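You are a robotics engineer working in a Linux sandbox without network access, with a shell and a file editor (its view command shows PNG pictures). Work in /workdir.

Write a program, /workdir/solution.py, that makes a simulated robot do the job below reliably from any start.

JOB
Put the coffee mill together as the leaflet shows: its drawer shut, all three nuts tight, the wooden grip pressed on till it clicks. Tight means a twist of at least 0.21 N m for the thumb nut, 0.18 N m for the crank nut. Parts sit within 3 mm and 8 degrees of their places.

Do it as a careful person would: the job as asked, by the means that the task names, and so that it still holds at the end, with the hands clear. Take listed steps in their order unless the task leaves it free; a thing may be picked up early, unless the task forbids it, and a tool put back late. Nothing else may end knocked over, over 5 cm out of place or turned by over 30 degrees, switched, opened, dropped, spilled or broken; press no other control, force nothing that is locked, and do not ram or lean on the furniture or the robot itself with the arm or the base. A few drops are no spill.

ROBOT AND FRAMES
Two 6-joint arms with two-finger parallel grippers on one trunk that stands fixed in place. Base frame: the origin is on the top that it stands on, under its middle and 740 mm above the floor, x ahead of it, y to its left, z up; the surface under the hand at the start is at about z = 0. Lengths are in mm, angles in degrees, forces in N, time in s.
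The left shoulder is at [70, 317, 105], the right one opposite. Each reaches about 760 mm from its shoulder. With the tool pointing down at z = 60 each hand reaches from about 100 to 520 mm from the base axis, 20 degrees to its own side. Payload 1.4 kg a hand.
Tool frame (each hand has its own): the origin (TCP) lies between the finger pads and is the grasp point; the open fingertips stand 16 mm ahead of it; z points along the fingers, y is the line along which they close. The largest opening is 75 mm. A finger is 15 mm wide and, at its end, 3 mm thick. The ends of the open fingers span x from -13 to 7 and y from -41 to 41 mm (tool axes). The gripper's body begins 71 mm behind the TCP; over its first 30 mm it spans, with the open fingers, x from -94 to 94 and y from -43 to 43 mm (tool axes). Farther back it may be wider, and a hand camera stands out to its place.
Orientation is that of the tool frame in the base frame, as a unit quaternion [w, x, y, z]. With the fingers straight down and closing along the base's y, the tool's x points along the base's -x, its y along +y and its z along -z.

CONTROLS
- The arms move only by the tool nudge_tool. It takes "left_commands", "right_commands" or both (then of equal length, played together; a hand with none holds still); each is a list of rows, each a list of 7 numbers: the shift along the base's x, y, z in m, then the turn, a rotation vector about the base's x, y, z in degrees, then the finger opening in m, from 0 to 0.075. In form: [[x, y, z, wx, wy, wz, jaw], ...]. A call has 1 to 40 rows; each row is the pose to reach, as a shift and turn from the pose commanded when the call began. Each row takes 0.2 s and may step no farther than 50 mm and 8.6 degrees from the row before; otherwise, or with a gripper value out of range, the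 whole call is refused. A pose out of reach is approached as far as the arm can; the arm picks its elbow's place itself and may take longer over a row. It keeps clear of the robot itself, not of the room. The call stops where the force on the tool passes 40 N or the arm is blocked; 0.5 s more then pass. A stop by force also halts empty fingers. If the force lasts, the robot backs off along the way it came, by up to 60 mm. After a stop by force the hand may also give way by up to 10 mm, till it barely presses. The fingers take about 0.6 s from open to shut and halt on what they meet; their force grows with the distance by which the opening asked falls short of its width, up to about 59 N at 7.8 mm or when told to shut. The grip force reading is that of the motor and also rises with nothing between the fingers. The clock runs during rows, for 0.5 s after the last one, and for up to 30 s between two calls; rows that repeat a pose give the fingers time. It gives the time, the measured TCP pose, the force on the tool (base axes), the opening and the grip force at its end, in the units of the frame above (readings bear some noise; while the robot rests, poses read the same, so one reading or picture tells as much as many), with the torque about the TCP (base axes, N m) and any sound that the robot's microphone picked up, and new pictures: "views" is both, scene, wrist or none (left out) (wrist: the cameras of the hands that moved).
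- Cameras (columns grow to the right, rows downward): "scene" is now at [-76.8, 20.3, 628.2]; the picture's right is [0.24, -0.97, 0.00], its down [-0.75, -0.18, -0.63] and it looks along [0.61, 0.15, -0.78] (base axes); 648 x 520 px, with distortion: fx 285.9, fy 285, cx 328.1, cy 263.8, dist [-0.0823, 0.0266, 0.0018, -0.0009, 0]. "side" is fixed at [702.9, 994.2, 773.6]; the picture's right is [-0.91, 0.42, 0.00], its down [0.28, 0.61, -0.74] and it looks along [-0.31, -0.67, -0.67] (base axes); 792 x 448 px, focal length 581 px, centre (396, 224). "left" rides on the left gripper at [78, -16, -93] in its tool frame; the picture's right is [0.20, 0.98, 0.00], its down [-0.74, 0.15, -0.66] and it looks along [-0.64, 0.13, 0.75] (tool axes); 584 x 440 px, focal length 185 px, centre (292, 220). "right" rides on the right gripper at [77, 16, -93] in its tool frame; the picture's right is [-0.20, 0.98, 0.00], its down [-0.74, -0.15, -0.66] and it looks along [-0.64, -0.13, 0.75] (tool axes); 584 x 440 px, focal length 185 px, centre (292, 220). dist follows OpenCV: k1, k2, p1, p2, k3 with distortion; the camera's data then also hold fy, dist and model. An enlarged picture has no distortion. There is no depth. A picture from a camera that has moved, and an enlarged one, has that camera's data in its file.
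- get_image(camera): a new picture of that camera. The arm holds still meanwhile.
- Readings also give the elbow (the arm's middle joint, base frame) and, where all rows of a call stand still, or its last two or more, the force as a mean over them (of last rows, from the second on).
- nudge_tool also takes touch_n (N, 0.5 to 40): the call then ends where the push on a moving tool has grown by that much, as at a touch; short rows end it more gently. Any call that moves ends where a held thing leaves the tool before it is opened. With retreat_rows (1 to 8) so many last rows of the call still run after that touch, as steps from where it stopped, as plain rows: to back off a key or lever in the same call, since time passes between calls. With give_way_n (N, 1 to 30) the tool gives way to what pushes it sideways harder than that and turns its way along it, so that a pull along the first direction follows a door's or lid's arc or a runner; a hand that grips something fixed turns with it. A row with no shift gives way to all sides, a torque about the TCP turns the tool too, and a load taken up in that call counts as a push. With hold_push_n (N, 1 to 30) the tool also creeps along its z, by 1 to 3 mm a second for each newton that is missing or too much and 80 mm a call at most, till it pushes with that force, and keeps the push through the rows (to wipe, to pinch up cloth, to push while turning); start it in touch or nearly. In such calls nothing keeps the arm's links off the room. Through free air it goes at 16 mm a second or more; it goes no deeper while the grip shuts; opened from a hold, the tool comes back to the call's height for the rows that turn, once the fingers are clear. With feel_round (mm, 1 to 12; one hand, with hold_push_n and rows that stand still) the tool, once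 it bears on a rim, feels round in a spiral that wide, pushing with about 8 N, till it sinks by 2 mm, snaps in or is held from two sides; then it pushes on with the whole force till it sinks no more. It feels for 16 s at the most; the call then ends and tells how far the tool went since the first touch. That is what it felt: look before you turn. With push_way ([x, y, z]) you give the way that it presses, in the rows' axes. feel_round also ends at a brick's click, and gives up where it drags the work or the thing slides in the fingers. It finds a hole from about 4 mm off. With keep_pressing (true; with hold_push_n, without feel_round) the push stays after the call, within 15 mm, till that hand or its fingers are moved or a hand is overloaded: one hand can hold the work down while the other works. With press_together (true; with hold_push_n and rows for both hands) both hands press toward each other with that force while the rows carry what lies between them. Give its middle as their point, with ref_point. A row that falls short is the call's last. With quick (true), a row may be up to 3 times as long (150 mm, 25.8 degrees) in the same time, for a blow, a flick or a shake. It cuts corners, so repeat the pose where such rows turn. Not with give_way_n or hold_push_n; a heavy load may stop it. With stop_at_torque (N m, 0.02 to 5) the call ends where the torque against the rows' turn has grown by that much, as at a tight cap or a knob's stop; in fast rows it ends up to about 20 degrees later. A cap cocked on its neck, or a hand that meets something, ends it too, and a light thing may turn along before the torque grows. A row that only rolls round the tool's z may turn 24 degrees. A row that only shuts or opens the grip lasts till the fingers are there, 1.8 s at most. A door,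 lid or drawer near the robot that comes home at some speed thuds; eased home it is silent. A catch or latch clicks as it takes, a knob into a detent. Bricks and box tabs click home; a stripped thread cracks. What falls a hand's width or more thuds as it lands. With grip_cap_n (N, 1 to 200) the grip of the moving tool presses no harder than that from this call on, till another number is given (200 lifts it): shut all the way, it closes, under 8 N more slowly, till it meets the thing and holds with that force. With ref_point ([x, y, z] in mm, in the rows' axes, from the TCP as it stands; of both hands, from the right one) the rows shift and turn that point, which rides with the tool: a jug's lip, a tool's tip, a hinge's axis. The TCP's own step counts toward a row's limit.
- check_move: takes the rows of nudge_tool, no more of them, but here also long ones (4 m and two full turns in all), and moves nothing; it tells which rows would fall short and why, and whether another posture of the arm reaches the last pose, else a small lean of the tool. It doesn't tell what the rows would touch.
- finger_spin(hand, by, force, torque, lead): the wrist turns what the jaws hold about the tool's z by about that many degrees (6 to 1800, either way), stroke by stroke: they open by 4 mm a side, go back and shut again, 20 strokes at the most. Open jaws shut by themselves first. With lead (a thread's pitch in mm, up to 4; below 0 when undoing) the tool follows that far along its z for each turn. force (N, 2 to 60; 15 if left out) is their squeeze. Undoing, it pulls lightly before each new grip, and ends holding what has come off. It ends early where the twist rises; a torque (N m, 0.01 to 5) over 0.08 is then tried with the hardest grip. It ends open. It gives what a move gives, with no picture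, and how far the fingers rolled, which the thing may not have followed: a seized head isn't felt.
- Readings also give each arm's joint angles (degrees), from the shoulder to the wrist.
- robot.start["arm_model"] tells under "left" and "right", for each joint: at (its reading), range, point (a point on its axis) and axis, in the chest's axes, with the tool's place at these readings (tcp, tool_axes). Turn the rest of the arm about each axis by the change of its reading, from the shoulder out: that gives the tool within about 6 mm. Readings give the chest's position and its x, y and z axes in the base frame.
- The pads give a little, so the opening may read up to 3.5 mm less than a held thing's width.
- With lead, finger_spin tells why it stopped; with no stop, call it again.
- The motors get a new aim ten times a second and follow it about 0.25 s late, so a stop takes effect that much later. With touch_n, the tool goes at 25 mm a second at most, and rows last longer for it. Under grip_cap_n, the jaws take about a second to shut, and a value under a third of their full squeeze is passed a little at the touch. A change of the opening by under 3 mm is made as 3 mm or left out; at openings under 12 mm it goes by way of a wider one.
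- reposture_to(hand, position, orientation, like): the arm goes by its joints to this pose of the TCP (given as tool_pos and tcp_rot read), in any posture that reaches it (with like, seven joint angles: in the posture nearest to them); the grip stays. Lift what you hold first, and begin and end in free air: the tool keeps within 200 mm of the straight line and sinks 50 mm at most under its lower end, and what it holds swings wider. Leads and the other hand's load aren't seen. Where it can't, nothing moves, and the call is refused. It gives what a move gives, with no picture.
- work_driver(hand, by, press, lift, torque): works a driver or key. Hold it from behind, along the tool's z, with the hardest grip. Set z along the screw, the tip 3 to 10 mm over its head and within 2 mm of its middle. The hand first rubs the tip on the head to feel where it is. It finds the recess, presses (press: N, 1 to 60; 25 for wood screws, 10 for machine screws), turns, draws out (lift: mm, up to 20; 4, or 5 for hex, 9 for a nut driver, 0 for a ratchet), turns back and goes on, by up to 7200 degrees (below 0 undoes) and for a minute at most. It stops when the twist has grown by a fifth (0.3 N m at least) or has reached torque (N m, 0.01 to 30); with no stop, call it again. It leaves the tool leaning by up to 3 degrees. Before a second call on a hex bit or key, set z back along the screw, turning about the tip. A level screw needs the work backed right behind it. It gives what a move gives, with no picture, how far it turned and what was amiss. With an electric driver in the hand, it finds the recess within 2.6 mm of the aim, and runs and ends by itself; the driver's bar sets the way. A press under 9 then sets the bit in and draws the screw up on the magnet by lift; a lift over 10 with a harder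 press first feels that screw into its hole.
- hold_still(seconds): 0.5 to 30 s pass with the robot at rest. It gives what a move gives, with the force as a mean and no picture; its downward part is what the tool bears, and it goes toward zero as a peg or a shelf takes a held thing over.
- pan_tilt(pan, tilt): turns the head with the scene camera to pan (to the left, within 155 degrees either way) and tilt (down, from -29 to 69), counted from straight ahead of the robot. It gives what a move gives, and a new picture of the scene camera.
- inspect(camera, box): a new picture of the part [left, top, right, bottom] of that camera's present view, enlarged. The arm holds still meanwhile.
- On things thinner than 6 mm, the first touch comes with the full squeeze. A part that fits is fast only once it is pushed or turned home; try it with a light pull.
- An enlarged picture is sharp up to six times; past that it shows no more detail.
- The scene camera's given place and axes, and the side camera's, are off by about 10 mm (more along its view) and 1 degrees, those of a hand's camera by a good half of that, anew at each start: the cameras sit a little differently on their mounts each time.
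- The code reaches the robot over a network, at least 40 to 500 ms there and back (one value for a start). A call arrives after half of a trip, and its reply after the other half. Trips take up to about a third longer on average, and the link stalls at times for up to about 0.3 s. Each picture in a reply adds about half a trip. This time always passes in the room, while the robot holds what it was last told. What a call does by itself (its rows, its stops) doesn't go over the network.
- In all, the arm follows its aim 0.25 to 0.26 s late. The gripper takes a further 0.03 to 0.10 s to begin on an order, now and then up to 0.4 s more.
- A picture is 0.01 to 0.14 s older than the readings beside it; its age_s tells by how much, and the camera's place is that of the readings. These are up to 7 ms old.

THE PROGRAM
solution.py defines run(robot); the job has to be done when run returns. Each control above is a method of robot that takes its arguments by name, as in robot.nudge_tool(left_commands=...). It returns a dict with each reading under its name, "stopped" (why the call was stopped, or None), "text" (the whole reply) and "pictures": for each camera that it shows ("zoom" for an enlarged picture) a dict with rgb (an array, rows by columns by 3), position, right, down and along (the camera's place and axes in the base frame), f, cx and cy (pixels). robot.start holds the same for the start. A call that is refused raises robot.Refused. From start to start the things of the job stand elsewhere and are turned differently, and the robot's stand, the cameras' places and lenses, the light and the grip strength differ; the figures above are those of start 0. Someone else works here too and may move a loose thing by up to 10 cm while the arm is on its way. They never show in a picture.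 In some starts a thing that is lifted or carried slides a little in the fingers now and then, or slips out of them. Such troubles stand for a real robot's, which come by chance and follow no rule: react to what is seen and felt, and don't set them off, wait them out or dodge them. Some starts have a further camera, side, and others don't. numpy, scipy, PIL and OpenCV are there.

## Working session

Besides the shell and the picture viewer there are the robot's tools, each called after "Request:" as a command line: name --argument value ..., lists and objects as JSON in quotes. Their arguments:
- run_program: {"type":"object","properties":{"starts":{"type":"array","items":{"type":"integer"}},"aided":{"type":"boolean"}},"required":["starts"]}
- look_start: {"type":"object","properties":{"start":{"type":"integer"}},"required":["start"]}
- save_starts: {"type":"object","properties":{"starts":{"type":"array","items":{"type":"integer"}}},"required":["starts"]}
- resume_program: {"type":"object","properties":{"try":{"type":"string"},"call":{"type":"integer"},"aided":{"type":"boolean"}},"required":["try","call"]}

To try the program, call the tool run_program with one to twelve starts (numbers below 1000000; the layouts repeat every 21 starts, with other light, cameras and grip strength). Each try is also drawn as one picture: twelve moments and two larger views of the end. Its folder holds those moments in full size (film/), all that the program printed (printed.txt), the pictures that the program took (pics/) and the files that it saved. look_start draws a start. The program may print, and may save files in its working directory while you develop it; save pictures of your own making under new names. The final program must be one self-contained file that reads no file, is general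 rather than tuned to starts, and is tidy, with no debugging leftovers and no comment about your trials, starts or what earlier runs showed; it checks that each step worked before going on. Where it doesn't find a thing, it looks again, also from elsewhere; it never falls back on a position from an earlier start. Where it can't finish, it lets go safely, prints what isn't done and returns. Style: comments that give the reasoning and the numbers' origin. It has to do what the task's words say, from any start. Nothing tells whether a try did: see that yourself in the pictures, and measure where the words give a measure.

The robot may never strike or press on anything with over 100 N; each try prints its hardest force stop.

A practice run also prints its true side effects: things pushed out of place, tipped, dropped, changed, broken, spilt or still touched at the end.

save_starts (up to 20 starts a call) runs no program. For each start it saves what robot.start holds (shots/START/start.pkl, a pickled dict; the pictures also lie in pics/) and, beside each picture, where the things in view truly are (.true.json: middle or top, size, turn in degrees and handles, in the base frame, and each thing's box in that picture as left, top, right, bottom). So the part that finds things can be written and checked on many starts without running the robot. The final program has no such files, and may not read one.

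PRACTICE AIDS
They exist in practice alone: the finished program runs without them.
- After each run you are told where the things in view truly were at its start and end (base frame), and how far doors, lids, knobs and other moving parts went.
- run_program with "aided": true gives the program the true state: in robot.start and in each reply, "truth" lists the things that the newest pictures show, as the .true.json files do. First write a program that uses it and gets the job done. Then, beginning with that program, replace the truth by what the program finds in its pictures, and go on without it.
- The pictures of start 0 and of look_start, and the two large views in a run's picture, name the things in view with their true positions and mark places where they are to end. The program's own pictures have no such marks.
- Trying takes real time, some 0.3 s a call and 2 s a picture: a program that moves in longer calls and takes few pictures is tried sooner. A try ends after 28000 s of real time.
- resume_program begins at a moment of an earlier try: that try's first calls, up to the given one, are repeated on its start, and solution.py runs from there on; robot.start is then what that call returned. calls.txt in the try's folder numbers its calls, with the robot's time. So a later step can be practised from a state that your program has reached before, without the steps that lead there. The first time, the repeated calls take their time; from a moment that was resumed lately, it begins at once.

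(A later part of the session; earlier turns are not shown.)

Request:
run_program --starts '[231,234,237,238,239,242,243,245,247,248,249,250]'

```text
start 231: the program ran to its end; ended at 1394 s after 807 calls; force stops 0; side effects: none; picture: runs/057_start231/film.png
truly, at the start (base frame, mm): mill case middle [239.0, 362.0, 55.0], turned 117.0 degrees; grounds drawer middle [466.0, 395.0, 22.0], turned 44.0 degrees; outer burr middle [359.0, 520.0, 11.0], turned 119.0 degrees; steel spindle middle [468.0, 95.0, 81.0], turned -155.0 degrees; thrust washer middle [386.0, -47.0, 4.0], turned -94.0 degrees; cone burr middle [302.0, 76.0, 11.0], turned -43.0 degrees; spindle sleeve middle [301.0, 9.0, 14.0], turned 38.0 degrees; red hopper middle [612.0, 335.0, 29.0], turned -125.0 degrees; hopper cover middle [421.0, 269.0, 8.0], turned 24.0 degrees; notched grind ring middle [402.0, 165.0, 6.0], turned -106.0 degrees; lock ring middle [242.0, -20.0, 4.0], turned 123.0 degrees; crank arm middle [426.0, 609.0, 14.0], turned 11.0 degrees; thumb nut middle [286.0, 165.0, 8.0], turned 51.0 degrees; thumb nut middle [365.0, -146.0, 8.0], turned -68.0 degrees; crank nut middle [131.0, 175.0, 10.0], turned -128.0 degrees; wooden crank grip middle [168.0, 77.0, 13.0], turned 32.0 degrees
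truly, at the end (base frame, mm): mill case middle [360.0, 289.0, 55.0], turned -97.0 degrees; grounds drawer middle [345.0, 291.0, 36.0], turned -98.0 degrees; outer burr middle [367.0, 288.0, 92.0], turned 83.0 degrees; steel spindle middle [368.0, 287.0, 136.0], turned -108.0 degrees; thrust washer middle [368.0, 287.0, 89.0], turned -64.0 degrees; cone burr middle [368.0, 287.0, 104.0], turned -15.0 degrees; spindle sleeve middle [368.0, 288.0, 129.0], turned 56.0 degrees; red hopper middle [368.0, 288.0, 118.0], turned -98.0 degrees; hopper cover middle [368.0, 287.0, 150.0], turned 7.0 degrees; notched grind ring middle [368.0, 287.0, 164.0], turned -169.0 degrees; lock ring middle [368.0, 287.0, 174.0], turned -163.0 degrees; crank arm middle [358.0, 253.0, 191.0], turned -106.0 degrees; thumb nut middle [360.0, 229.0, 102.0], turned 81.0 degrees; thumb nut middle [375.0, 348.0, 102.0], turned -78.0 degrees; crank nut middle [368.0, 286.0, 202.0], turned 135.0 degrees; wooden crank grip middle [349.0, 219.0, 206.0], turned 164.0 degrees
Trouble: the drawer has been moved
Trouble: the drawer isn't home

start 234: the program ran to its end; ended at 1521 s after 858 calls; force stops 0; side effects: none; picture: runs/057_start234/film.png
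truly, at the start (base frame, mm): mill case middle [332.0, 210.0, 55.0], turned -91.0 degrees; grounds drawer middle [231.0, 570.0, 22.0], turned 83.0 degrees; outer burr middle [235.0, 450.0, 11.0], turned -56.0 degrees; steel spindle middle [309.0, 71.0, 81.0], turned -96.0 degrees; thrust washer middle [96.0, 166.0, 4.0], turned 98.0 degrees; cone burr middle [264.0, -6.0, 11.0], turned 172.0 degrees; spindle sleeve middle [217.0, 190.0, 14.0], turned 50.0 degrees; red hopper middle [405.0, 519.0, 29.0], turned -110.0 degrees; hopper cover middle [272.0, 364.0, 8.0], turned 111.0 degrees; notched grind ring middle [608.0, -3.0, 6.0], turned 22.0 degrees; lock ring middle [489.0, 229.0, 4.0], turned 2.0 degrees; crank arm middle [168.0, 246.0, 14.0], turned -84.0 degrees; thumb nut middle [172.0, -71.0, 8.0], turned 6.0 degrees; thumb nut middle [462.0, 355.0, 8.0], turned -34.0 degrees; crank nut middle [191.0, 63.0, 10.0], turned 98.0 degrees; wooden crank grip middle [293.0, -89.0, 13.0], turned 66.0 degrees
truly, at the end (base frame, mm): mill case middle [331.0, 209.0, 55.0], turned -92.0 degrees; grounds drawer middle [317.0, 211.0, 36.0], turned -92.0 degrees; outer burr middle [339.0, 209.0, 92.0], turned -152.0 degrees; steel spindle middle [340.0, 208.0, 136.0], turned -101.0 degrees; thrust washer middle [340.0, 209.0, 89.0], turned 120.0 degrees; cone burr middle [340.0, 208.0, 104.0], turned -29.0 degrees; spindle sleeve middle [340.0, 208.0, 129.0], turned 11.0 degrees; red hopper middle [340.0, 209.0, 118.0], turned -92.0 degrees; hopper cover middle [340.0, 208.0, 150.0], turned 27.0 degrees; notched grind ring middle [340.0, 207.0, 164.0], turned 14.0 degrees; lock ring middle [340.0, 207.0, 174.0], turned 26.0 degrees; crank arm middle [334.0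, 173.0, 191.0], turned -99.0 degrees; thumb nut middle [338.0, 149.0, 102.0], turned -62.0 degrees; thumb nut middle [341.0, 269.0, 102.0], turned -107.0 degrees; crank nut middle [340.0, 207.0, 202.0], turned -87.0 degrees; wooden crank grip middle [329.0, 138.0, 206.0], turned 174.0 degrees
Trouble: stopped in row 15 (left hand): the held thing left the tool; the commanded pose is now the measured one
Trouble: stopped in row 6 (left hand): the held thing left the tool; the commanded pose is now the measured one
Trouble: the cone burr isn't where it was
Trouble: stopped in row 8 (left hand): the held thing left the tool; the commanded pose is now the measured one

start 237: the program ran to its end; ended at 1503 s after 828 calls; force stops 0; side effects: none; picture: runs/057_start237/film.png
truly, at the start (base frame, mm): mill case middle [428.0, -22.0, 55.0], turned 177.0 degrees; grounds drawer middle [463.0, 232.0, 22.0], turned 59.0 degrees; outer burr middle [742.0, 110.0, 11.0], turned 2.0 degrees; steel spindle middle [251.0, 39.0, 81.0], turned -151.0 degrees; thrust washer middle [238.0, -110.0, 4.0], turned -134.0 degrees; cone burr middle [154.0, 236.0, 11.0], turned 154.0 degrees; spindle sleeve middle [289.0, -101.0, 14.0], turned 100.0 degrees; red hopper middle [654.0, -111.0, 29.0], turned -157.0 degrees; hopper cover middle [581.0, 1.0, 8.0], turned 88.0 degrees; notched grind ring middle [283.0, 125.0, 6.0], turned -68.0 degrees; lock ring middle [70.0, -84.0, 4.0], turned -102.0 degrees; crank arm middle [614.0, 226.0, 14.0], turned -162.0 degrees; thumb nut middle [435.0, 104.0, 8.0], turned 13.0 degrees; thumb nut middle [307.0, 195.0, 8.0], turned 133.0 degrees; crank nut middle [568.0, 85.0, 10.0], turned 163.0 degrees; wooden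 crank grip middle [139.0, -51.0, 13.0], turned 65.0 degrees
truly, at the end (base frame, mm): mill case middle [411.0, -128.0, 55.0], turned 106.0 degrees; grounds drawer middle [425.0, -124.0, 36.0], turned 105.0 degrees; outer burr middle [403.0, -130.0, 92.0], turned -73.0 degrees; steel spindle middle [403.0, -129.0, 136.0], turned -172.0 degrees; thrust washer middle [403.0, -130.0, 89.0], turned 174.0 degrees; cone burr middle [404.0, -130.0, 104.0], turned 44.0 degrees; spindle sleeve middle [403.0, -129.0, 129.0], turned 80.0 degrees; red hopper middle [404.0, -129.0, 118.0], turned -74.0 degrees; hopper cover middle [403.0, -128.0, 150.0], turned 117.0 degrees; notched grind ring middle [404.0, -128.0, 164.0], turned -100.0 degrees; lock ring middle [403.0, -128.0, 174.0], turned 151.0 degrees; crank arm middle [398.0, -94.0, 191.0], turned 99.0 degrees; thumb nut middle [387.0, -72.0, 102.0], turned -20.0 degrees; thumb nut middle [419.0, -188.0, 102.0], turned 110.0 degrees; crank nut middle [403.0, -128.0, 202.0], turned -10.0 degrees; wooden crank grip middle [392.0, -59.0, 206.0], turned 134.0 degrees

start 238: the program ran to its end; ended at 1273 s after 768 calls; force stops 0; side effects: none; picture: runs/057_start238/film.png
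truly, at the start (base frame, mm): mill case middle [395.0, 175.0, 55.0], turned -140.0 degrees; grounds drawer middle [643.0, 490.0, 22.0], turned 24.0 degrees; outer burr middle [370.0, 315.0, 11.0], turned -133.0 degrees; steel spindle middle [317.0, 53.0, 81.0], turned -150.0 degrees; thrust washer middle [271.0, 246.0, 4.0], turned -33.0 degrees; cone burr middle [506.0, 77.0, 11.0], turned -84.0 degrees; spindle sleeve middle [202.0, 64.0, 14.0], turned -77.0 degrees; red hopper middle [537.0, 348.0, 29.0], turned -162.0 degrees; hopper cover middle [375.0, 437.0, 8.0], turned -72.0 degrees; notched grind ring middle [165.0, -76.0, 6.0], turned -120.0 degrees; lock ring middle [297.0, -57.0, 4.0], turned -68.0 degrees; crank arm middle [194.0, 274.0, 14.0], turned 57.0 degrees; thumb nut middle [429.0, -144.0, 8.0], turned 15.0 degrees; thumb nut middle [276.0, 357.0, 8.0], turned 168.0 degrees; crank nut middle [181.0, 142.0, 10.0], turned -148.0 degrees; wooden crank grip middle [442.0, 54.0, 13.0], turned 138.0 degrees
truly, at the end (base frame, mm): mill case middle [390.0, 172.0, 55.0], turned -116.0 degrees; grounds drawer middle [377.0, 178.0, 36.0], turned -116.0 degrees; outer burr middle [398.0, 168.0, 92.0], turned -117.0 degrees; steel spindle middle [397.0, 167.0, 136.0], turned -129.0 degrees; thrust washer middle [397.0, 168.0, 89.0], turned -15.0 degrees; cone burr middle [398.0, 168.0, 104.0], turned -141.0 degrees; spindle sleeve middle [397.0, 168.0, 129.0], turned -50.0 degrees; red hopper middle [398.0, 168.0, 118.0], turned -116.0 degrees; hopper cover middle [397.0, 167.0, 150.0], turned -126.0 degrees; notched grind ring middle [397.0, 167.0, 164.0], turned -84.0 degrees; lock ring middle [397.0, 167.0, 174.0], turned -46.0 degrees; crank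 arm middle [376.0, 139.0, 191.0], turned -128.0 degrees; thumb nut middle [424.0, 222.0, 102.0], turned -3.0 degrees; thumb nut middle [371.0, 114.0, 102.0], turned 116.0 degrees; crank nut middle [397.0, 167.0, 202.0], turned -54.0 degrees; wooden crank grip middle [354.0, 111.0, 206.0], turned -109.0 degrees
Trouble: the drawer has been moved

start 239: the program ran to its end; ended at 1674 s after 858 calls; force stops 0; side effects: none; picture: runs/057_start239/film.png
truly, at the start (base frame, mm): mill case middle [365.0, 121.0, 55.0], turned 21.0 degrees; grounds drawer middle [501.0, 230.0, 22.0], turned -141.0 degrees; outer burr middle [488.0, 360.0, 11.0], turned -44.0 degrees; steel spindle middle [332.0, -49.0, 81.0], turned -135.0 degrees; thrust washer middle [335.0, 314.0, 4.0], turned -102.0 degrees; cone burr middle [197.0, 152.0, 11.0], turned -93.0 degrees; spindle sleeve middle [239.0, 182.0, 14.0], turned 39.0 degrees; red hopper middle [592.0, 80.0, 29.0], turned -118.0 degrees; hopper cover middle [270.0, 344.0, 8.0], turned 142.0 degrees; notched grind ring middle [251.0, -89.0, 6.0], turned 0.0 degrees; lock ring middle [183.0, -191.0, 4.0], turned 46.0 degrees; crank arm middle [447.0, 437.0, 14.0], turned -83.0 degrees; thumb nut middle [353.0, -132.0, 8.0], turned 39.0 degrees; thumb nut middle [414.0, -90.0, 8.0], turned 34.0 degrees; crank nut middle [117.0, 15.0, 10.0], turned 167.0 degrees; wooden crank grip middle [508.0, -10.0, 13.0], turned 90.0 degrees
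truly, at the end (base frame, mm): mill case middle [305.0, 91.0, 55.0], turned 45.0 degrees; grounds drawer middle [316.0, 81.0, 36.0], turned 45.0 degrees; outer burr middle [299.0, 97.0, 92.0], turned -76.0 degrees; steel spindle middle [300.0, 97.0, 136.0], turned -140.0 degrees; thrust washer middle [300.0, 96.0, 89.0], turned -153.0 degrees; cone burr middle [300.0, 97.0, 104.0], turned -143.0 degrees; spindle sleeve middle [301.0, 97.0, 129.0], turned 73.0 degrees; red hopper middle [300.0, 96.0, 118.0], turned -135.0 degrees; hopper cover middle [301.0, 97.0, 150.0], turned 48.0 degrees; notched grind ring middle [301.0, 97.0, 164.0], turned 11.0 degrees; lock ring middle [301.0, 97.0, 174.0], turned 71.0 degrees; crank arm middle [325.0, 123.0, 191.0], turned 46.0 degrees; thumb nut middle [257.0, 54.0, 102.0], turned 53.0 degrees; thumb nut middle [342.0, 139.0, 102.0], turned 25.0 degrees; crank nut middle [301.0, 98.0, 202.0], turned -140.0 degrees; wooden crank grip middle [350.0, 148.0, 206.0], turned 167.0 degrees

start 242: the program ran to its end; ended at 1628 s after 829 calls; force stops 0; side effects: none; picture: runs/057_start242/film.png
truly, at the start (base frame, mm): mill case middle [457.0, 186.0, 55.0], turned -133.0 degrees; grounds drawer middle [521.0, 329.0, 22.0], turned -143.0 degrees; outer burr middle [394.0, 384.0, 11.0], turned -122.0 degrees; steel spindle middle [495.0, 42.0, 81.0], turned -139.0 degrees; thrust washer middle [210.0, 245.0, 4.0], turned -125.0 degrees; cone burr middle [307.0, -2.0, 11.0], turned 173.0 degrees; spindle sleeve middle [477.0, -92.0, 14.0], turned 155.0 degrees; red hopper middle [658.0, 269.0, 29.0], turned -136.0 degrees; hopper cover middle [567.0, 428.0, 8.0], turned 98.0 degrees;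 notched grind ring middle [240.0, -82.0, 6.0], turned -40.0 degrees; lock ring middle [240.0, 79.0, 4.0], turned 143.0 degrees; crank arm middle [291.0, 154.0, 14.0], turned 113.0 degrees; thumb nut middle [306.0, -190.0, 8.0], turned 70.0 degrees; thumb nut middle [603.0, 141.0, 8.0], turned 142.0 degrees; crank nut middle [357.0, 66.0, 10.0], turned -162.0 degrees; wooden crank grip middle [136.0, 8.0, 13.0], turned -175.0 degrees
truly, at the end (base frame, mm): mill case middle [393.0, 243.0, 55.0], turned -85.0 degrees; grounds drawer middle [379.0, 243.0, 36.0], turned -85.0 degrees; outer burr middle [401.0, 244.0, 92.0], turned -145.0 degrees; steel spindle middle [402.0, 243.0, 136.0], turned -92.0 degrees; thrust washer middle [402.0, 243.0, 89.0], turned 166.0 degrees; cone burr middle [402.0, 243.0, 104.0], turned -164.0 degrees; spindle sleeve middle [402.0, 244.0, 129.0], turned 180.0 degrees; red hopper middle [402.0, 244.0, 118.0], turned -85.0 degrees; hopper cover middle [402.0, 243.0, 150.0], turned 60.0 degrees; notched grind ring middle [402.0, 243.0, 164.0], turned 14.0 degrees; lock ring middle [402.0, 243.0, 174.0], turned -176.0 degrees; crank arm middle [402.0, 208.0, 191.0], turned -91.0 degrees; thumb nut middle [396.0, 304.0, 102.0], turned 67.0 degrees; thumb nut middle [407.0, 184.0, 102.0], turned 150.0 degrees; crank nut middle [402.0, 242.0, 202.0], turned 34.0 degrees; wooden crank grip middle [401.0, 173.0, 206.0], turned 162.0 degrees
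Trouble: stopped in row 6 (right hand): the held thing left the tool; the commanded pose is now the measured one
Trouble: stopped in row 5 (left hand): the held thing left the tool; the commanded pose is now the measured one

start 243: the program ran to its end; ended at 1266 s after 723 calls; force stops 0; side effects: none; picture: runs/057_start243/film.png
truly, at the start (base frame, mm): mill case middle [429.0, 130.0, 55.0], turned 91.0 degrees; grounds drawer middle [190.0, 404.0, 22.0], turned -150.0 degrees; outer burr middle [199.0, 6.0, 11.0], turned 73.0 degrees; steel spindle middle [397.0, -18.0, 81.0], turned -92.0 degrees; thrust washer middle [436.0, -161.0, 4.0], turned 46.0 degrees; cone burr middle [468.0, -114.0, 11.0], turned -5.0 degrees; spindle sleeve middle [333.0, -64.0, 14.0], turned 165.0 degrees; red hopper middle [431.0, 394.0, 29.0], turned -99.0 degrees; hopper cover middle [181.0, 203.0, 8.0], turned 48.0 degrees; notched grind ring middle [295.0, -139.0, 6.0], turned -165.0 degrees; lock ring middle [204.0, -266.0, 4.0], turned -38.0 degrees; crank arm middle [287.0, 45.0, 14.0], turned 114.0 degrees; thumb nut middle [494.0, -65.0, 8.0], turned -151.0 degrees; thumb nut middle [414.0, -93.0, 8.0], turned 101.0 degrees; crank nut middle [360.0, -144.0, 10.0], turned -161.0 degrees; wooden crank grip middle [207.0, -68.0, 13.0], turned -86.0 degrees
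truly, at the end (base frame, mm): mill case middle [380.0, 173.0, 55.0], turned -121.0 degrees; grounds drawer middle [367.0, 179.0, 36.0], turned -121.0 degrees; outer burr middle [387.0, 169.0, 92.0], turned 59.0 degrees; steel spindle middle [387.0, 168.0, 136.0], turned -129.0 degrees; thrust washer middle [386.0, 168.0, 89.0], turned 49.0 degrees; cone burr middle [387.0, 168.0, 104.0], turned 4.0 degrees; spindle sleeve middle [387.0, 168.0, 128.0], turned -159.0 degrees; red hopper middle [387.0, 169.0, 118.0], turned -121.0 degrees; hopper cover middle [387.0, 168.0, 150.0], turned 115.0 degrees; notched grind ring middle [387.0, 167.0, 164.0], turned -128.0 degrees; lock ring middle [387.0, 168.0, 174.0], turned 17.0 degrees; crank arm middle [367.0, 139.0, 192.0], turned -125.0 degrees; thumb nut middle [356.0, 117.0, 102.0], turned -131.0 degrees; thumb nut middle [418.0, 220.0, 102.0], turned 78.0 degrees; crank nut middle [386.0, 167.0, 202.0], turned 23.0 degrees; wooden crank grip middle [347.0, 110.0, 206.0], turned -125.0 degrees

start 245: the program ran to its end; ended at 1799 s after 945 calls; force stops 0; side effects: none; picture: runs/057_start245/film.png
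truly, at the start (base frame, mm): mill case middle [461.0, -56.0, 55.0], turned -174.0 degrees; grounds drawer middle [610.0, -14.0, 22.0], turned 175.0 degrees; outer burr middle [400.0, 90.0, 11.0], turned -110.0 degrees; steel spindle middle [320.0, -128.0, 81.0], turned -173.0 degrees; thrust washer middle [215.0, -124.0, 4.0], turned -105.0 degrees; cone burr middle [169.0, 64.0, 11.0], turned 147.0 degrees; spindle sleeve middle [78.0, -30.0, 14.0], turned 52.0 degrees; red hopper middle [785.0, 76.0, 29.0], turned 79.0 degrees; hopper cover middle [722.0, -80.0, 8.0], turned -78.0 degrees; notched grind ring middle [237.0, -306.0, 6.0], turned -37.0 degrees; lock ring middle [249.0, -62.0, 4.0], turned 6.0 degrees; crank arm middle [571.0, 165.0, 14.0], turned 100.0 degrees; thumb nut middle [272.0, -9.0, 8.0], turned 127.0 degrees; thumb nut middle [191.0, -18.0, 8.0], turned -125.0 degrees; crank nut middle [405.0, 204.0, 10.0], turned -145.0 degrees; wooden crank grip middle [518.0, 69.0, 13.0], turned -124.0 degrees
truly, at the end (base frame, mm): mill case middle [362.0, 78.0, 55.0], turned -126.0 degrees; grounds drawer middle [351.0, 87.0, 36.0], turned -126.0 degrees; outer burr middle [368.0, 74.0, 92.0], turned -126.0 degrees; steel spindle middle [368.0, 73.0, 136.0], turned -134.0 degrees; thrust washer middle [368.0, 74.0, 89.0], turned -72.0 degrees; cone burr middle [368.0, 73.0, 104.0], turned 120.0 degrees; spindle sleeve middle [368.0, 73.0, 128.0], turned -52.0 degrees; red hopper middle [368.0, 74.0, 118.0], turned 54.0 degrees; hopper cover middle [368.0, 73.0, 150.0], turned -46.0 degrees; notched grind ring middle [368.0, 73.0, 164.0], turned -3.0 degrees; lock ring middle [368.0, 73.0, 174.0], turned 27.0 degrees; crank arm middle [345.0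, 47.0, 191.0], turned -132.0 degrees; thumb nut middle [334.0, 25.0, 102.0], turned 91.0 degrees; thumb nut middle [404.0, 122.0, 102.0], turned -155.0 degrees; crank nut middle [368.0, 72.0, 202.0], turned 4.0 degrees; wooden crank grip middle [321.0, 20.0, 206.0], turned 144.0 degrees
Trouble: the fingers meet something
Trouble: the arm can't get at the hopper that way
Trouble: the arm can't get at the hopper that way

start 247: the program ran to its end; ended at 1390 s after 756 calls; force stops 0; side effects: none; picture: runs/057_start247/film.png
truly, at the start (base frame, mm): mill case middle [472.0, 189.0, 55.0], turned -138.0 degrees; grounds drawer middle [471.0, 436.0, 22.0], turned 65.0 degrees; outer burr middle [588.0, 475.0, 11.0], turned -39.0 degrees; steel spindle middle [493.0, -16.0, 81.0], turned -134.0 degrees; thrust washer middle [219.0, -117.0, 4.0], turned 143.0 degrees; cone burr middle [315.0, 300.0, 11.0], turned 33.0 degrees; spindle sleeve middle [375.0, 47.0, 14.0], turned -146.0 degrees; red hopper middle [383.0, 347.0, 29.0], turned -35.0 degrees; hopper cover middle [589.0, 279.0, 8.0], turned 129.0 degrees; notched grind ring middle [542.0, 80.0, 6.0], turned 20.0 degrees; lock ring middle [233.0, 29.0, 4.0], turned 32.0 degrees; crank arm middle [184.0, 281.0, 14.0], turned -66.0 degrees; thumb nut middle [266.0, -37.0, 8.0], turned -117.0 degrees; thumb nut middle [276.0, 139.0, 8.0], turned -173.0 degrees; crank nut middle [301.0, 63.0, 10.0], turned -46.0 degrees; wooden crank grip middle [385.0, -40.0, 13.0], turned 163.0 degrees
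truly, at the end (base frame, mm): mill case middle [407.0, 148.0, 55.0], turned -114.0 degrees; grounds drawer middle [394.0, 155.0, 36.0], turned -115.0 degrees; outer burr middle [414.0, 145.0, 92.0], turned -114.0 degrees; steel spindle middle [414.0, 144.0, 136.0], turned -125.0 degrees; thrust washer middle [415.0, 145.0, 89.0], turned -175.0 degrees; cone burr middle [415.0, 145.0, 104.0], turned 29.0 degrees; spindle sleeve middle [414.0, 144.0, 128.0], turned -138.0 degrees; red hopper middle [415.0, 144.0, 118.0], turned -114.0 degrees; hopper cover middle [414.0, 144.0, 150.0], turned 97.0 degrees; notched grind ring middle [414.0, 144.0, 164.0], turned -42.0 degrees; lock ring middle [414.0, 144.0, 174.0], turned 60.0 degrees; crank arm middle [395.0, 115.0, 191.0], turned -124.0 degrees; thumb nut middle [439.0, 200.0, 102.0], turned -137.0 degrees; thumb nut middle [390.0, 90.0, 102.0], turned 153.0 degrees; crank nut middle [414.0, 144.0, 202.0], turned 101.0 degrees; wooden crank grip middle [376.0, 86.0, 206.0], turned -125.0 degrees
Trouble: the sleeve isn't where it was

start 248: the program ran to its end; ended at 1514 s after 945 calls; force stops 0; side effects: none; picture: runs/057_start248/film.png
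truly, at the start (base frame, mm): mill case middle [383.0, 112.0, 55.0], turned -135.0 degrees; grounds drawer middle [315.0, 375.0, 22.0], turned -156.0 degrees; outer burr middle [663.0, 298.0, 11.0], turned 171.0 degrees; steel spindle middle [303.0, -44.0, 81.0], turned -147.0 degrees; thrust washer middle [222.0, 139.0, 4.0], turned -20.0 degrees; cone burr middle [329.0, -118.0, 11.0], turned 124.0 degrees; spindle sleeve middle [133.0, -2.0, 14.0], turned -58.0 degrees; red hopper middle [493.0, 212.0, 29.0], turned -34.0 degrees; hopper cover middle [529.0, 486.0, 8.0], turned -70.0 degrees; notched grind ring middle [345.0, 244.0, 6.0], turned 58.0 degrees; lock ring middle [410.0, -266.0, 4.0], turned 63.0 degrees; crank arm middle [590.0, 292.0, 14.0], turned 137.0 degrees; thumb nut middle [203.0, -48.0, 8.0], turned 152.0 degrees; thumb nut middle [214.0, 236.0, 8.0], turned -146.0 degrees; crank nut middle [495.0, -58.0, 10.0], turned -68.0 degrees; wooden crank grip middle [395.0, -55.0, 13.0], turned -148.0 degrees
truly, at the end (base frame, mm): mill case middle [383.0, 112.0, 55.0], turned -135.0 degrees; grounds drawer middle [374.0, 123.0, 36.0], turned -135.0 degrees; outer burr middle [389.0, 106.0, 92.0], turned 163.0 degrees; steel spindle middle [388.0, 105.0, 136.0], turned -140.0 degrees; thrust washer middle [389.0, 106.0, 89.0], turned -59.0 degrees; cone burr middle [388.0, 105.0, 104.0], turned 150.0 degrees; spindle sleeve middle [388.0, 106.0, 129.0], turned -34.0 degrees; red hopper middle [389.0, 106.0, 118.0], turned 45.0 degrees; hopper cover middle [388.0, 105.0, 150.0], turned -136.0 degrees; notched grind ring middle [388.0, 105.0, 164.0], turned 37.0 degrees; lock ring middle [388.0, 104.0, 174.0], turned 107.0 degrees; crank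 arm middle [363.0, 80.0, 191.0], turned -135.0 degrees; thumb nut middle [431.0, 149.0, 102.0], turned 121.0 degrees; thumb nut middle [347.0, 64.0, 102.0], turned 173.0 degrees; crank nut middle [387.0, 104.0, 202.0], turned -2.0 degrees; wooden crank grip middle [337.0, 55.0, 206.0], turned -122.0 degrees
Trouble: stopped in row 8 (right hand): the held thing left the tool; the commanded pose is now the measured one
Trouble: stopped in row 6 (left hand): the held thing left the tool; the commanded pose is now the measured one

start 249: the program ran to its end; ended at 1299 s after 818 calls; force stops 0; side effects: none; picture: runs/057_start249/film.png
truly, at the start (base frame, mm): mill case middle [513.0, -77.0, 55.0], turned -6.0 degrees; grounds drawer middle [697.0, 10.0, 22.0], turned -146.0 degrees; outer burr middle [589.0, 104.0, 11.0], turned -57.0 degrees; steel spindle middle [356.0, -204.0, 81.0], turned -166.0 degrees; thrust washer middle [221.0, 32.0, 4.0], turned -103.0 degrees; cone burr middle [360.0, -60.0, 11.0], turned 22.0 degrees; spindle sleeve middle [267.0, -225.0, 14.0], turned 36.0 degrees; red hopper middle [702.0, -197.0, 29.0], turned 177.0 degrees; hopper cover middle [598.0, 205.0, 8.0], turned -83.0 degrees; notched grind ring middle [256.0, -173.0, 6.0], turned 174.0 degrees; lock ring middle [199.0, -110.0, 4.0], turned 130.0 degrees; crank arm middle [506.0, 79.0, 14.0], turned 115.0 degrees; thumb nut middle [309.0, 241.0, 8.0], turned -161.0 degrees; thumb nut middle [327.0, 5.0, 8.0], turned 143.0 degrees; crank nut middle [445.0, 169.0, 10.0], turned -67.0 degrees; wooden crank grip middle [201.0, -53.0, 13.0], turned 41.0 degrees
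truly, at the end (base frame, mm): mill case middle [426.0, -75.0, 55.0], turned 65.0 degrees; grounds drawer middle [439.0, -81.0, 36.0], turned 65.0 degrees; outer burr middle [419.0, -72.0, 92.0], turned -115.0 degrees; steel spindle middle [419.0, -71.0, 136.0], turned -119.0 degrees; thrust washer middle [418.0, -72.0, 89.0], turned -145.0 degrees; cone burr middle [419.0, -71.0, 104.0], turned 5.0 degrees; spindle sleeve middle [419.0, -71.0, 129.0], turned 65.0 degrees; red hopper middle [419.0, -72.0, 118.0], turned -114.0 degrees; hopper cover middle [419.0, -71.0, 150.0], turned -113.0 degrees; notched grind ring middle [419.0, -71.0, 164.0], turned 142.0 degrees; lock ring middle [420.0, -71.0, 174.0], turned 73.0 degrees; crank arm middle [434.0, -39.0, 191.0], turned 66.0 degrees; thumb nut middle [393.0, -126.0, 102.0], turned 145.0 degrees; thumb nut middle [444.0, -18.0, 102.0], turned 101.0 degrees; crank nut middle [420.0, -70.0, 202.0], turned 49.0 degrees; wooden crank grip middle [448.0, -6.0, 206.0], turned 141.0 degrees
Trouble: the drawer was lost from sight
Trouble: the drawer has been moved
Trouble: the arm couldn't follow

start 250: the program ran to its end; ended at 1515 s after 935 calls; force stops 0; side effects: none; picture: runs/057_start250/film.png
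truly, at the start (base frame, mm): mill case middle [457.0, -55.0, 55.0], turned -178.0 degrees; grounds drawer middle [594.0, -28.0, 22.0], turned -180.0 degrees; outer burr middle [469.0, -193.0, 11.0], turned 167.0 degrees; steel spindle middle [260.0, -118.0, 81.0], turned 154.0 degrees; thrust washer middle [389.0, 221.0, 4.0], turned 38.0 degrees; cone burr middle [380.0, 54.0, 11.0], turned 111.0 degrees; spindle sleeve middle [79.0, -18.0, 14.0], turned 17.0 degrees; red hopper middle [730.0, -160.0, 29.0], turned -35.0 degrees; hopper cover middle [720.0, 15.0, 8.0], turned -161.0 degrees; notched grind ring middle [285.0, 123.0, 6.0], turned -30.0 degrees; lock ring middle [232.0, -206.0, 4.0], turned -180.0 degrees; crank arm middle [564.0, 113.0, 14.0], turned -160.0 degrees; thumb nut middle [139.0, -172.0, 8.0], turned -159.0 degrees; thumb nut middle [563.0, -182.0, 8.0], turned 44.0 degrees; crank nut middle [306.0, 63.0, 10.0], turned -155.0 degrees; wooden crank grip middle [449.0, 53.0, 13.0], turned 178.0 degrees
truly, at the end (base frame, mm): mill case middle [440.0, -125.0, 55.0], turned 112.0 degrees; grounds drawer middle [453.0, -119.0, 36.0], turned 112.0 degrees; outer burr middle [432.0, -128.0, 92.0], turned -127.0 degrees; steel spindle middle [433.0, -128.0, 136.0], turned 105.0 degrees; thrust washer middle [432.0, -128.0, 89.0], turned -1.0 degrees; cone burr middle [432.0, -128.0, 104.0], turned 83.0 degrees; spindle sleeve middle [433.0, -128.0, 128.0], turned 73.0 degrees; red hopper middle [433.0, -127.0, 118.0], turned -68.0 degrees; hopper cover middle [433.0, -127.0, 150.0], turned 168.0 degrees; notched grind ring middle [433.0, -128.0, 164.0], turned -76.0 degrees; lock ring middle [433.0, -128.0, 174.0], turned -104.0 degrees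; crank arm middle [423.0, -95.0, 192.0], turned 106.0 degrees; thumb nut middle [455.0, -184.0, 102.0], turned 104.0 degrees; thumb nut middle [410.0, -73.0, 102.0], turned 35.0 degrees; crank nut middle [433.0, -128.0, 202.0], turned -61.0 degrees; wooden crank grip middle [413.0, -61.0, 206.0], turned 121.0 degrees
Trouble: the thumb nut doesn't go on
Trouble: the lock ring has been moved
```

```bash
cd /workdir && for d in runs/057_start*; do echo "== $d: $(grep -c 'ALL DONE' $d/log.txt) done; snap: $(grep -c 'heard:.*\(snap\|click\)' $d/replies.txt); thud: $(grep -c 'heard:.*thud' $d/replies.txt); crack: $(grep -c 'crack' $d/replies.txt); leant: $(grep -o 'leant on[^]]*' $d/replies.txt | cut -c1-110 | sort | uniq | head -4 | tr '\n' '|')"; grep TIGHT $d/log.txt | awk '{printf "%s/%s ", $6, $10}'; echo; done
```

```text
== runs/057_start231: 1 done; snap: 1; thud: 0; crack: 0; leant: 
-0.13/6.07 -0.11/6.10 -0.22/6.06 -0.06/6.08 -0.06/6.64 -0.07/6.68 
== runs/057_start234: 1 done; snap: 1; thud: 2; crack: 0; leant: 
0.00/6.05 0.03/6.06 -0.12/6.00 -0.29/6.00 0.02/6.68 -0.05/6.69 
== runs/057_start237: 1 done; snap: 1; thud: 0; crack: 0; leant: 
-0.14/6.06 -0.14/6.06 -0.10/6.04 -0.27/6.04 -0.02/6.46 -0.09/6.46 
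== runs/057_start238: 1 done; snap: 1; thud: 0; crack: 0; leant: 
-0.11/6.03 -0.14/6.04 -0.10/6.03 -0.09/6.04 -0.08/6.70 0.01/6.71 
== runs/057_start239: 1 done; snap: 1; thud: 0; crack: 0; leant: 
-0.02/6.05 -0.03/6.06 -0.20/6.07 -0.25/6.08 -0.10/6.75 -0.10/6.76 
== runs/057_start242: 1 done; snap: 1; thud: 0; crack: 0; leant: 
-0.24/6.06 -0.09/6.07 -0.14/6.04 -0.13/6.04 0.04/6.61 0.07/6.62 
== runs/057_start243: 1 done; snap: 1; thud: 0; crack: 0; leant: 
-0.08/6.05 -0.07/6.05 -0.06/6.03 -0.09/6.05 -0.09/6.61 -0.15/6.67 
== runs/057_start245: 1 done; snap: 1; thud: 0; crack: 0; leant: 
0.10/6.10 -0.14/6.11 -0.06/6.05 -0.05/6.06 -0.12/6.66 -0.05/6.67 
== runs/057_start247: 1 done; snap: 1; thud: 0; crack: 0; leant: 
-0.12/6.07 -0.26/6.07 -0.12/6.06 -0.17/6.07 -0.12/6.61 0.05/6.70 
== runs/057_start248: 1 done; snap: 1; thud: 0; crack: 0; leant: 
-0.27/6.08 -0.30/6.08 -0.03/6.03 -0.14/6.04 -0.08/6.61 -0.08/6.62 
== runs/057_start249: 1 done; snap: 1; thud: 0; crack: 0; leant: 
-0.18/6.04 -0.07/6.04 -0.22/6.08 -0.11/6.11 -0.10/6.74 -0.09/6.74 
== runs/057_start250: 1 done; snap: 1; thud: 0; crack: 0; leant: 
-0.08/6.08 -0.01/6.09 -0.07/6.04 -0.20/6.05 -0.20/6.68 0.06/6.70 
```

```bash
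cd /workdir && grep -h -o "heard:[^']*" runs/057_start*/replies.txt | sort | uniq -c; for d in runs/057_start*; do echo "== $d"; sed -n '/STEP 18/,/STEP 19/p' $d/log.txt | grep -E "sink|TROUBLE|heard" | cut -c1-120 | tail -9; done | head -130
```

```text
     12 heard: snap
      2 heard: thud
== runs/057_start231
        sink #782 True [ 70.5 -11.8 207.8] -> [ 70.7 -11.1 200.3] short -1.9 F [0.9, 0.2, 0.4]
        sink #783 True [ 70.7 -11.1 200.3] -> [ 70.3 -11.3 197.2] short -1.0 F [1.3, -0.6, 2.3]
        sink #784 True [ 70.3 -11.3 197.2] -> [ 70.5 -11.3 192.8] short -0.4 F [0.5, -0.4, 1.0]
   !! #793 1378s nudge_tool None ["right joints allow a turn about the tool's z of: [20.0, -210.0]", 'heard: snap']
== runs/057_start234
        sink #825 False [ 69.9 -10.  209.5] -> [ 69.8  -9.8 205.9] short 2.5 F [0.7, -1.1, 1.6]
        sink #830 False [ 71.3  -8.  210.1] -> [ 71.7  -7.6 206.4] short 2.8 F [0.3, 0.5, 1.5]
        sink #835 True [ 71.2 -10.4 209.1] -> [ 71.  -10.8 204.1] short 0.6 F [0.3, -2.1, 2.5]
        sink #836 True [ 71.  -10.8 204.1] -> [ 71.5 -11.1 199.2] short -0.2 F [0.8, -0.9, 0.8]
        sink #837 True [ 71.5 -11.1 199.2] -> [ 71.  -11.4 194.8] short 0.3 F [0.0, -0.7, 0.5]
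   !! #844 1505s nudge_tool None ["right joints allow a turn about the tool's z of: [20.0, -200.0]", 'heard: snap']
== runs/057_start237
        sink #793 False [ 70.7  -8.  208.5] -> [ 70.8  -8.2 205.7] short 1.6 F [-0.6, -0.4, 2.2]
        sink #797 False [ 69.7  -9.2 210. ] -> [ 69.6  -9.3 206.4] short 2.3 F [-0.8, 0.2, 2.0]
        sink #804 True [ 72.3  -8.5 210. ] -> [ 71.7  -8.3 203.3] short -0.7 F [0.6, 0.5, 0.7]
        sink #805 True [ 71.7  -8.3 203.3] -> [ 71.7  -8.1 200.8] short 0.8 F [-0.1, 0.4, 1.1]
        sink #806 True [ 71.7  -8.1 200.8] -> [ 71.4  -8.6 195.8] short 0.8 F [-0.2, -0.5, 1.5]
   !! #813 1484s nudge_tool None ["left joints allow a turn about the tool's z of: [30.0, -200.0]", 'heard: snap']
== runs/057_start238
        sink #731 False [ 71.3 -12.9 208.7] -> [ 71.4 -13.2 204.1] short 1.1 F [0.1, -0.7, 1.4]
        sink #737 False [ 72.3 -13.7 209.7] -> [ 72.  -13.7 204.5] short 1.5 F [0.9, 0.2, 2.2]
        sink #744 True [ 69.7 -12.4 208.6] -> [ 70.  -13.  203.3] short 0.4 F [0.5, -0.3, 1.9]
        sink #745 True [ 70.  -13.  203.3] -> [ 69.6 -13.2 199.6] short 0.6 F [2.0, 0.6, 2.0]
        sink #747 True [ 69.6 -13.2 199.6] -> [ 69.4 -12.9 194.3] short 0.3 F [0.9, 0.4, 1.8]
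   !! #754 1259s nudge_tool None ["right joints allow a turn about the tool's z of: [20.0, -200.0]", 'heard: snap']
== runs/057_start239
        sink #814 False [-155.    44.6   16.3] -> [-155.3   45.    14.8] short 2.3 F [-0.5, 3.6, 15.8]
        sink #834 True [ 72.7   2.8 206.9] -> [ 72.6   2.  201. ] short -0.3 F [-1.2, 0.6, 1.4]
        sink #835 True [ 72.6   2.  201. ] -> [ 72.    2.3 196.9] short -0.4 F [1.6, 0.9, -0.1]
        sink #836 True [ 72.    2.3 196.9] -> [ 71.9   2.  191.9] short -0.4 F [-0.4, 1.3, 1.0]
   !! #843 1654s nudge_tool None ["right joints allow a turn about the tool's z of: [20.0, -200.0]", 'heard: snap']
== runs/057_start242
        sink #795 False [ 70.8  -8.6 207.4] -> [ 71.1  -6.7 204.3] short 2.6 F [-0.1, -0.4, 2.7]
        sink #800 False [ 72.4  -7.5 207.4] -> [ 73.3  -6.4 203.9] short 2.2 F [1.1, 0.0, 3.0]
        sink #804 True [ 71.4  -7.9 207.3] -> [ 71.4  -7.6 200.8] short -0.8 F [0.4, -0.9, 0.7]
        sink #805 True [ 71.4  -7.6 200.8] -> [ 72.3  -8.  196.7] short -0.9 F [2.6, -0.2, 1.8]
        sink #806 True [ 72.3  -8.  196.7] -> [ 71.3  -8.3 192.9] short 0.3 F [1.8, -0.7, 1.6]
   !! #815 1610s nudge_tool None ["right joints allow a turn about the tool's z of: [20.0, -210.0]", 'heard: snap']
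== runs/057_start243
        sink #700 True [ 71.1  -2.  208.2] -> [ 71.4  -2.2 202.2] short -0.7 F [-0.2, -0.6, 1.6]
        sink #701 True [ 71.4  -2.2 202.2] -> [ 71.2  -2.3 196.7] short -2.2 F [-1.1, -0.3, 1.7]
        sink #702 True [ 71.2  -2.3 196.7] -> [ 70.7  -2.  192.9] short -1.1 F [-0.7, -0.5, 0.7]
   !! #709 1251s nudge_tool None ["right joints allow a turn about the tool's z of: [30.0, -200.0]", 'heard: snap']
== runs/057_start245
        sink #906 False [ 71.2  -7.3 210.4] -> [ 72.   -6.2 206.4] short 2.6 F [-0.8, -0.8, 2.1]
        sink #913 False [ 70.2 -10.6 210.1] -> [ 70.9  -9.6 207.7] short 3.8 F [2.2, -0.5, 2.7]
        sink #921 True [ 71.6  -6.8 210.2] -> [ 70.7  -5.6 204.4] short -0.2 F [0.1, -2.1, 0.8]
        sink #922 True [ 70.7  -5.6 204.4] -> [ 72.3  -5.9 200.6] short -0.0 F [-0.7, 0.4, 1.8]
        sink #923 True [ 72.3  -5.9 200.6] -> [ 72.4  -6.6 195.2] short -0.4 F [1.5, -0.3, 0.8]
   !! #931 1778s nudge_tool None ["right joints allow a turn about the tool's z of: [200.0, -20.0]", 'heard: snap']
== runs/057_start247
        sink #728 False [ 71.7 -11.3 208.9] -> [ 72.2 -10.9 205.3] short 2.0 F [-0.5, -0.7, 3.0]
        sink #733 True [ 73.3 -12.2 209. ] -> [ 72.2 -12.5 204. ] short 0.8 F [-1.0, -0.7, 2.1]
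        sink #734 True [ 72.2 -12.5 204. ] -> [ 72.9 -12.2 198.4] short -0.8 F [-0.7, 0.0, 1.8]
        sink #735 True [ 72.9 -12.2 198.4] -> [ 72.5 -12.7 194. ] short -0.2 F [0.1, -0.1, 1.7]
   !! #742 1373s nudge_tool None ["right joints allow a turn about the tool's z of: [200.0, -30.0]", 'heard: snap']
== runs/057_start248
        sink #894 False [ 73.3  -1.  202.6] -> [ 73.4  -0.7 202.3] short 4.3 F [0.7, -0.2, 3.1]
        sink #899 True [ 72.   -0.5 207.5] -> [ 72.   -0.5 202.7] short 0.8 F [-1.0, 0.3, 2.8]
        sink #900 False [ 72.   -0.5 202.7] -> [ 71.7   0.6 202.5] short 4.6 F [-0.3, -0.9, 3.1]
        sink #908 False [ 68.8  -2.  209.2] -> [ 68.6  -2.4 203. ] short 1.1 F [-0.8, -0.8, 1.4]
        sink #915 False [ 70.8  -2.5 208.2] -> [ 71.3  -2.2 202.9] short 1.0 F [-0.7, -0.1, 2.4]
        sink #921 True [ 74.7  -1.5 207.5] -> [ 74.6  -2.2 201.3] short -0.6 F [0.9, 0.3, 2.1]
        sink #922 True [ 74.6  -2.2 201.3] -> [ 75.4  -2.2 197.9] short -0.0 F [-1.3, -1.0, 1.3]
        sink #924 True [ 75.4  -2.2 197.9] -> [ 76.2  -2.4 193.5] short 0.6 F [-0.1, 0.1, 2.2]
   !! #931 1500s nudge_tool None ["right joints allow a turn about the tool's z of: [30.0, -200.0]", 'heard: snap']
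== runs/057_start249
        sink #775 True [ 74.   -1.4 208.1] -> [ 74.1  -1.4 203.1] short 1.0 F [-0.5, 0.0, 1.9]
        sink #776 False [ 74.1  -1.4 203.1] -> [ 74.3  -1.5 202.8] short 4.7 F [-2.7, 1.2, 2.7]
        sink #781 True [ 73.6   1.2 208.7] -> [ 74.3   2.1 202.7] short 0.6 F [-0.4, 0.4, 1.7]
        sink #782 False [ 74.3   2.1 202.7] -> [ 74.    1.5 202.7] short 4.6 F [-1.7, 1.3, 1.9]
        sink #787 False [ 73.8   0.9 208. ] -> [ 73.6   1.4 203.1] short 1.0 F [0.5, -0.4, 1.4]
        sink #794 True [ 74.5   3.9 207.7] -> [ 74.6   3.9 202.1] short 0.1 F [0.2, 0.2, 1.4]
        sink #795 True [ 74.6   3.9 202.1] -> [ 74.3   3.7 198. ] short 0.0 F [1.4, -0.1, 1.8]
        sink #796 True [ 74.3   3.7 198. ] -> [ 73.6   3.5 193.2] short 0.2 F [-0.2, 1.5, 1.8]
   !! #803 1285s nudge_tool None ["left joints allow a turn about the tool's z of: [20.0, -210.0]", 'heard: snap']
== runs/057_start250
        sink #891 False [ 69.9  -5.  208.9] -> [ 70.7  -5.9 204.5] short 1.6 F [-0.8, 0.5, 2.4]
        sink #898 False [ 71.9  -7.7 208.5] -> [ 71.3  -7.4 204.4] short 1.5 F [-0.3, 1.6, 2.2]
        sink #905 False [ 68.5  -7.6 208.8] -> [ 68.8  -8.1 204.4] short 1.4 F [-0.7, -0.4, 2.3]
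        sink #911 True [ 72.7  -6.4 208.2] -> [ 72.5  -5.1 203.4] short 0.6 F [0.8, 0.5, 0.9]
        sink #912 True [ 72.5  -5.1 203.4] -> [ 72.9  -4.7 199.3] short 0.4 F [-1.2, 2.2, 1.4]
        sink #913 True [ 72.9  -4.7 199.3] -> [ 73.   -4.7 194.2] short 0.3 F [-0.6, 0.1, 2.6]
   !! #920 1501s nudge_tool None ["left joints allow a turn about the tool's z of: [200.0, -30.0]", 'heard: snap']
```

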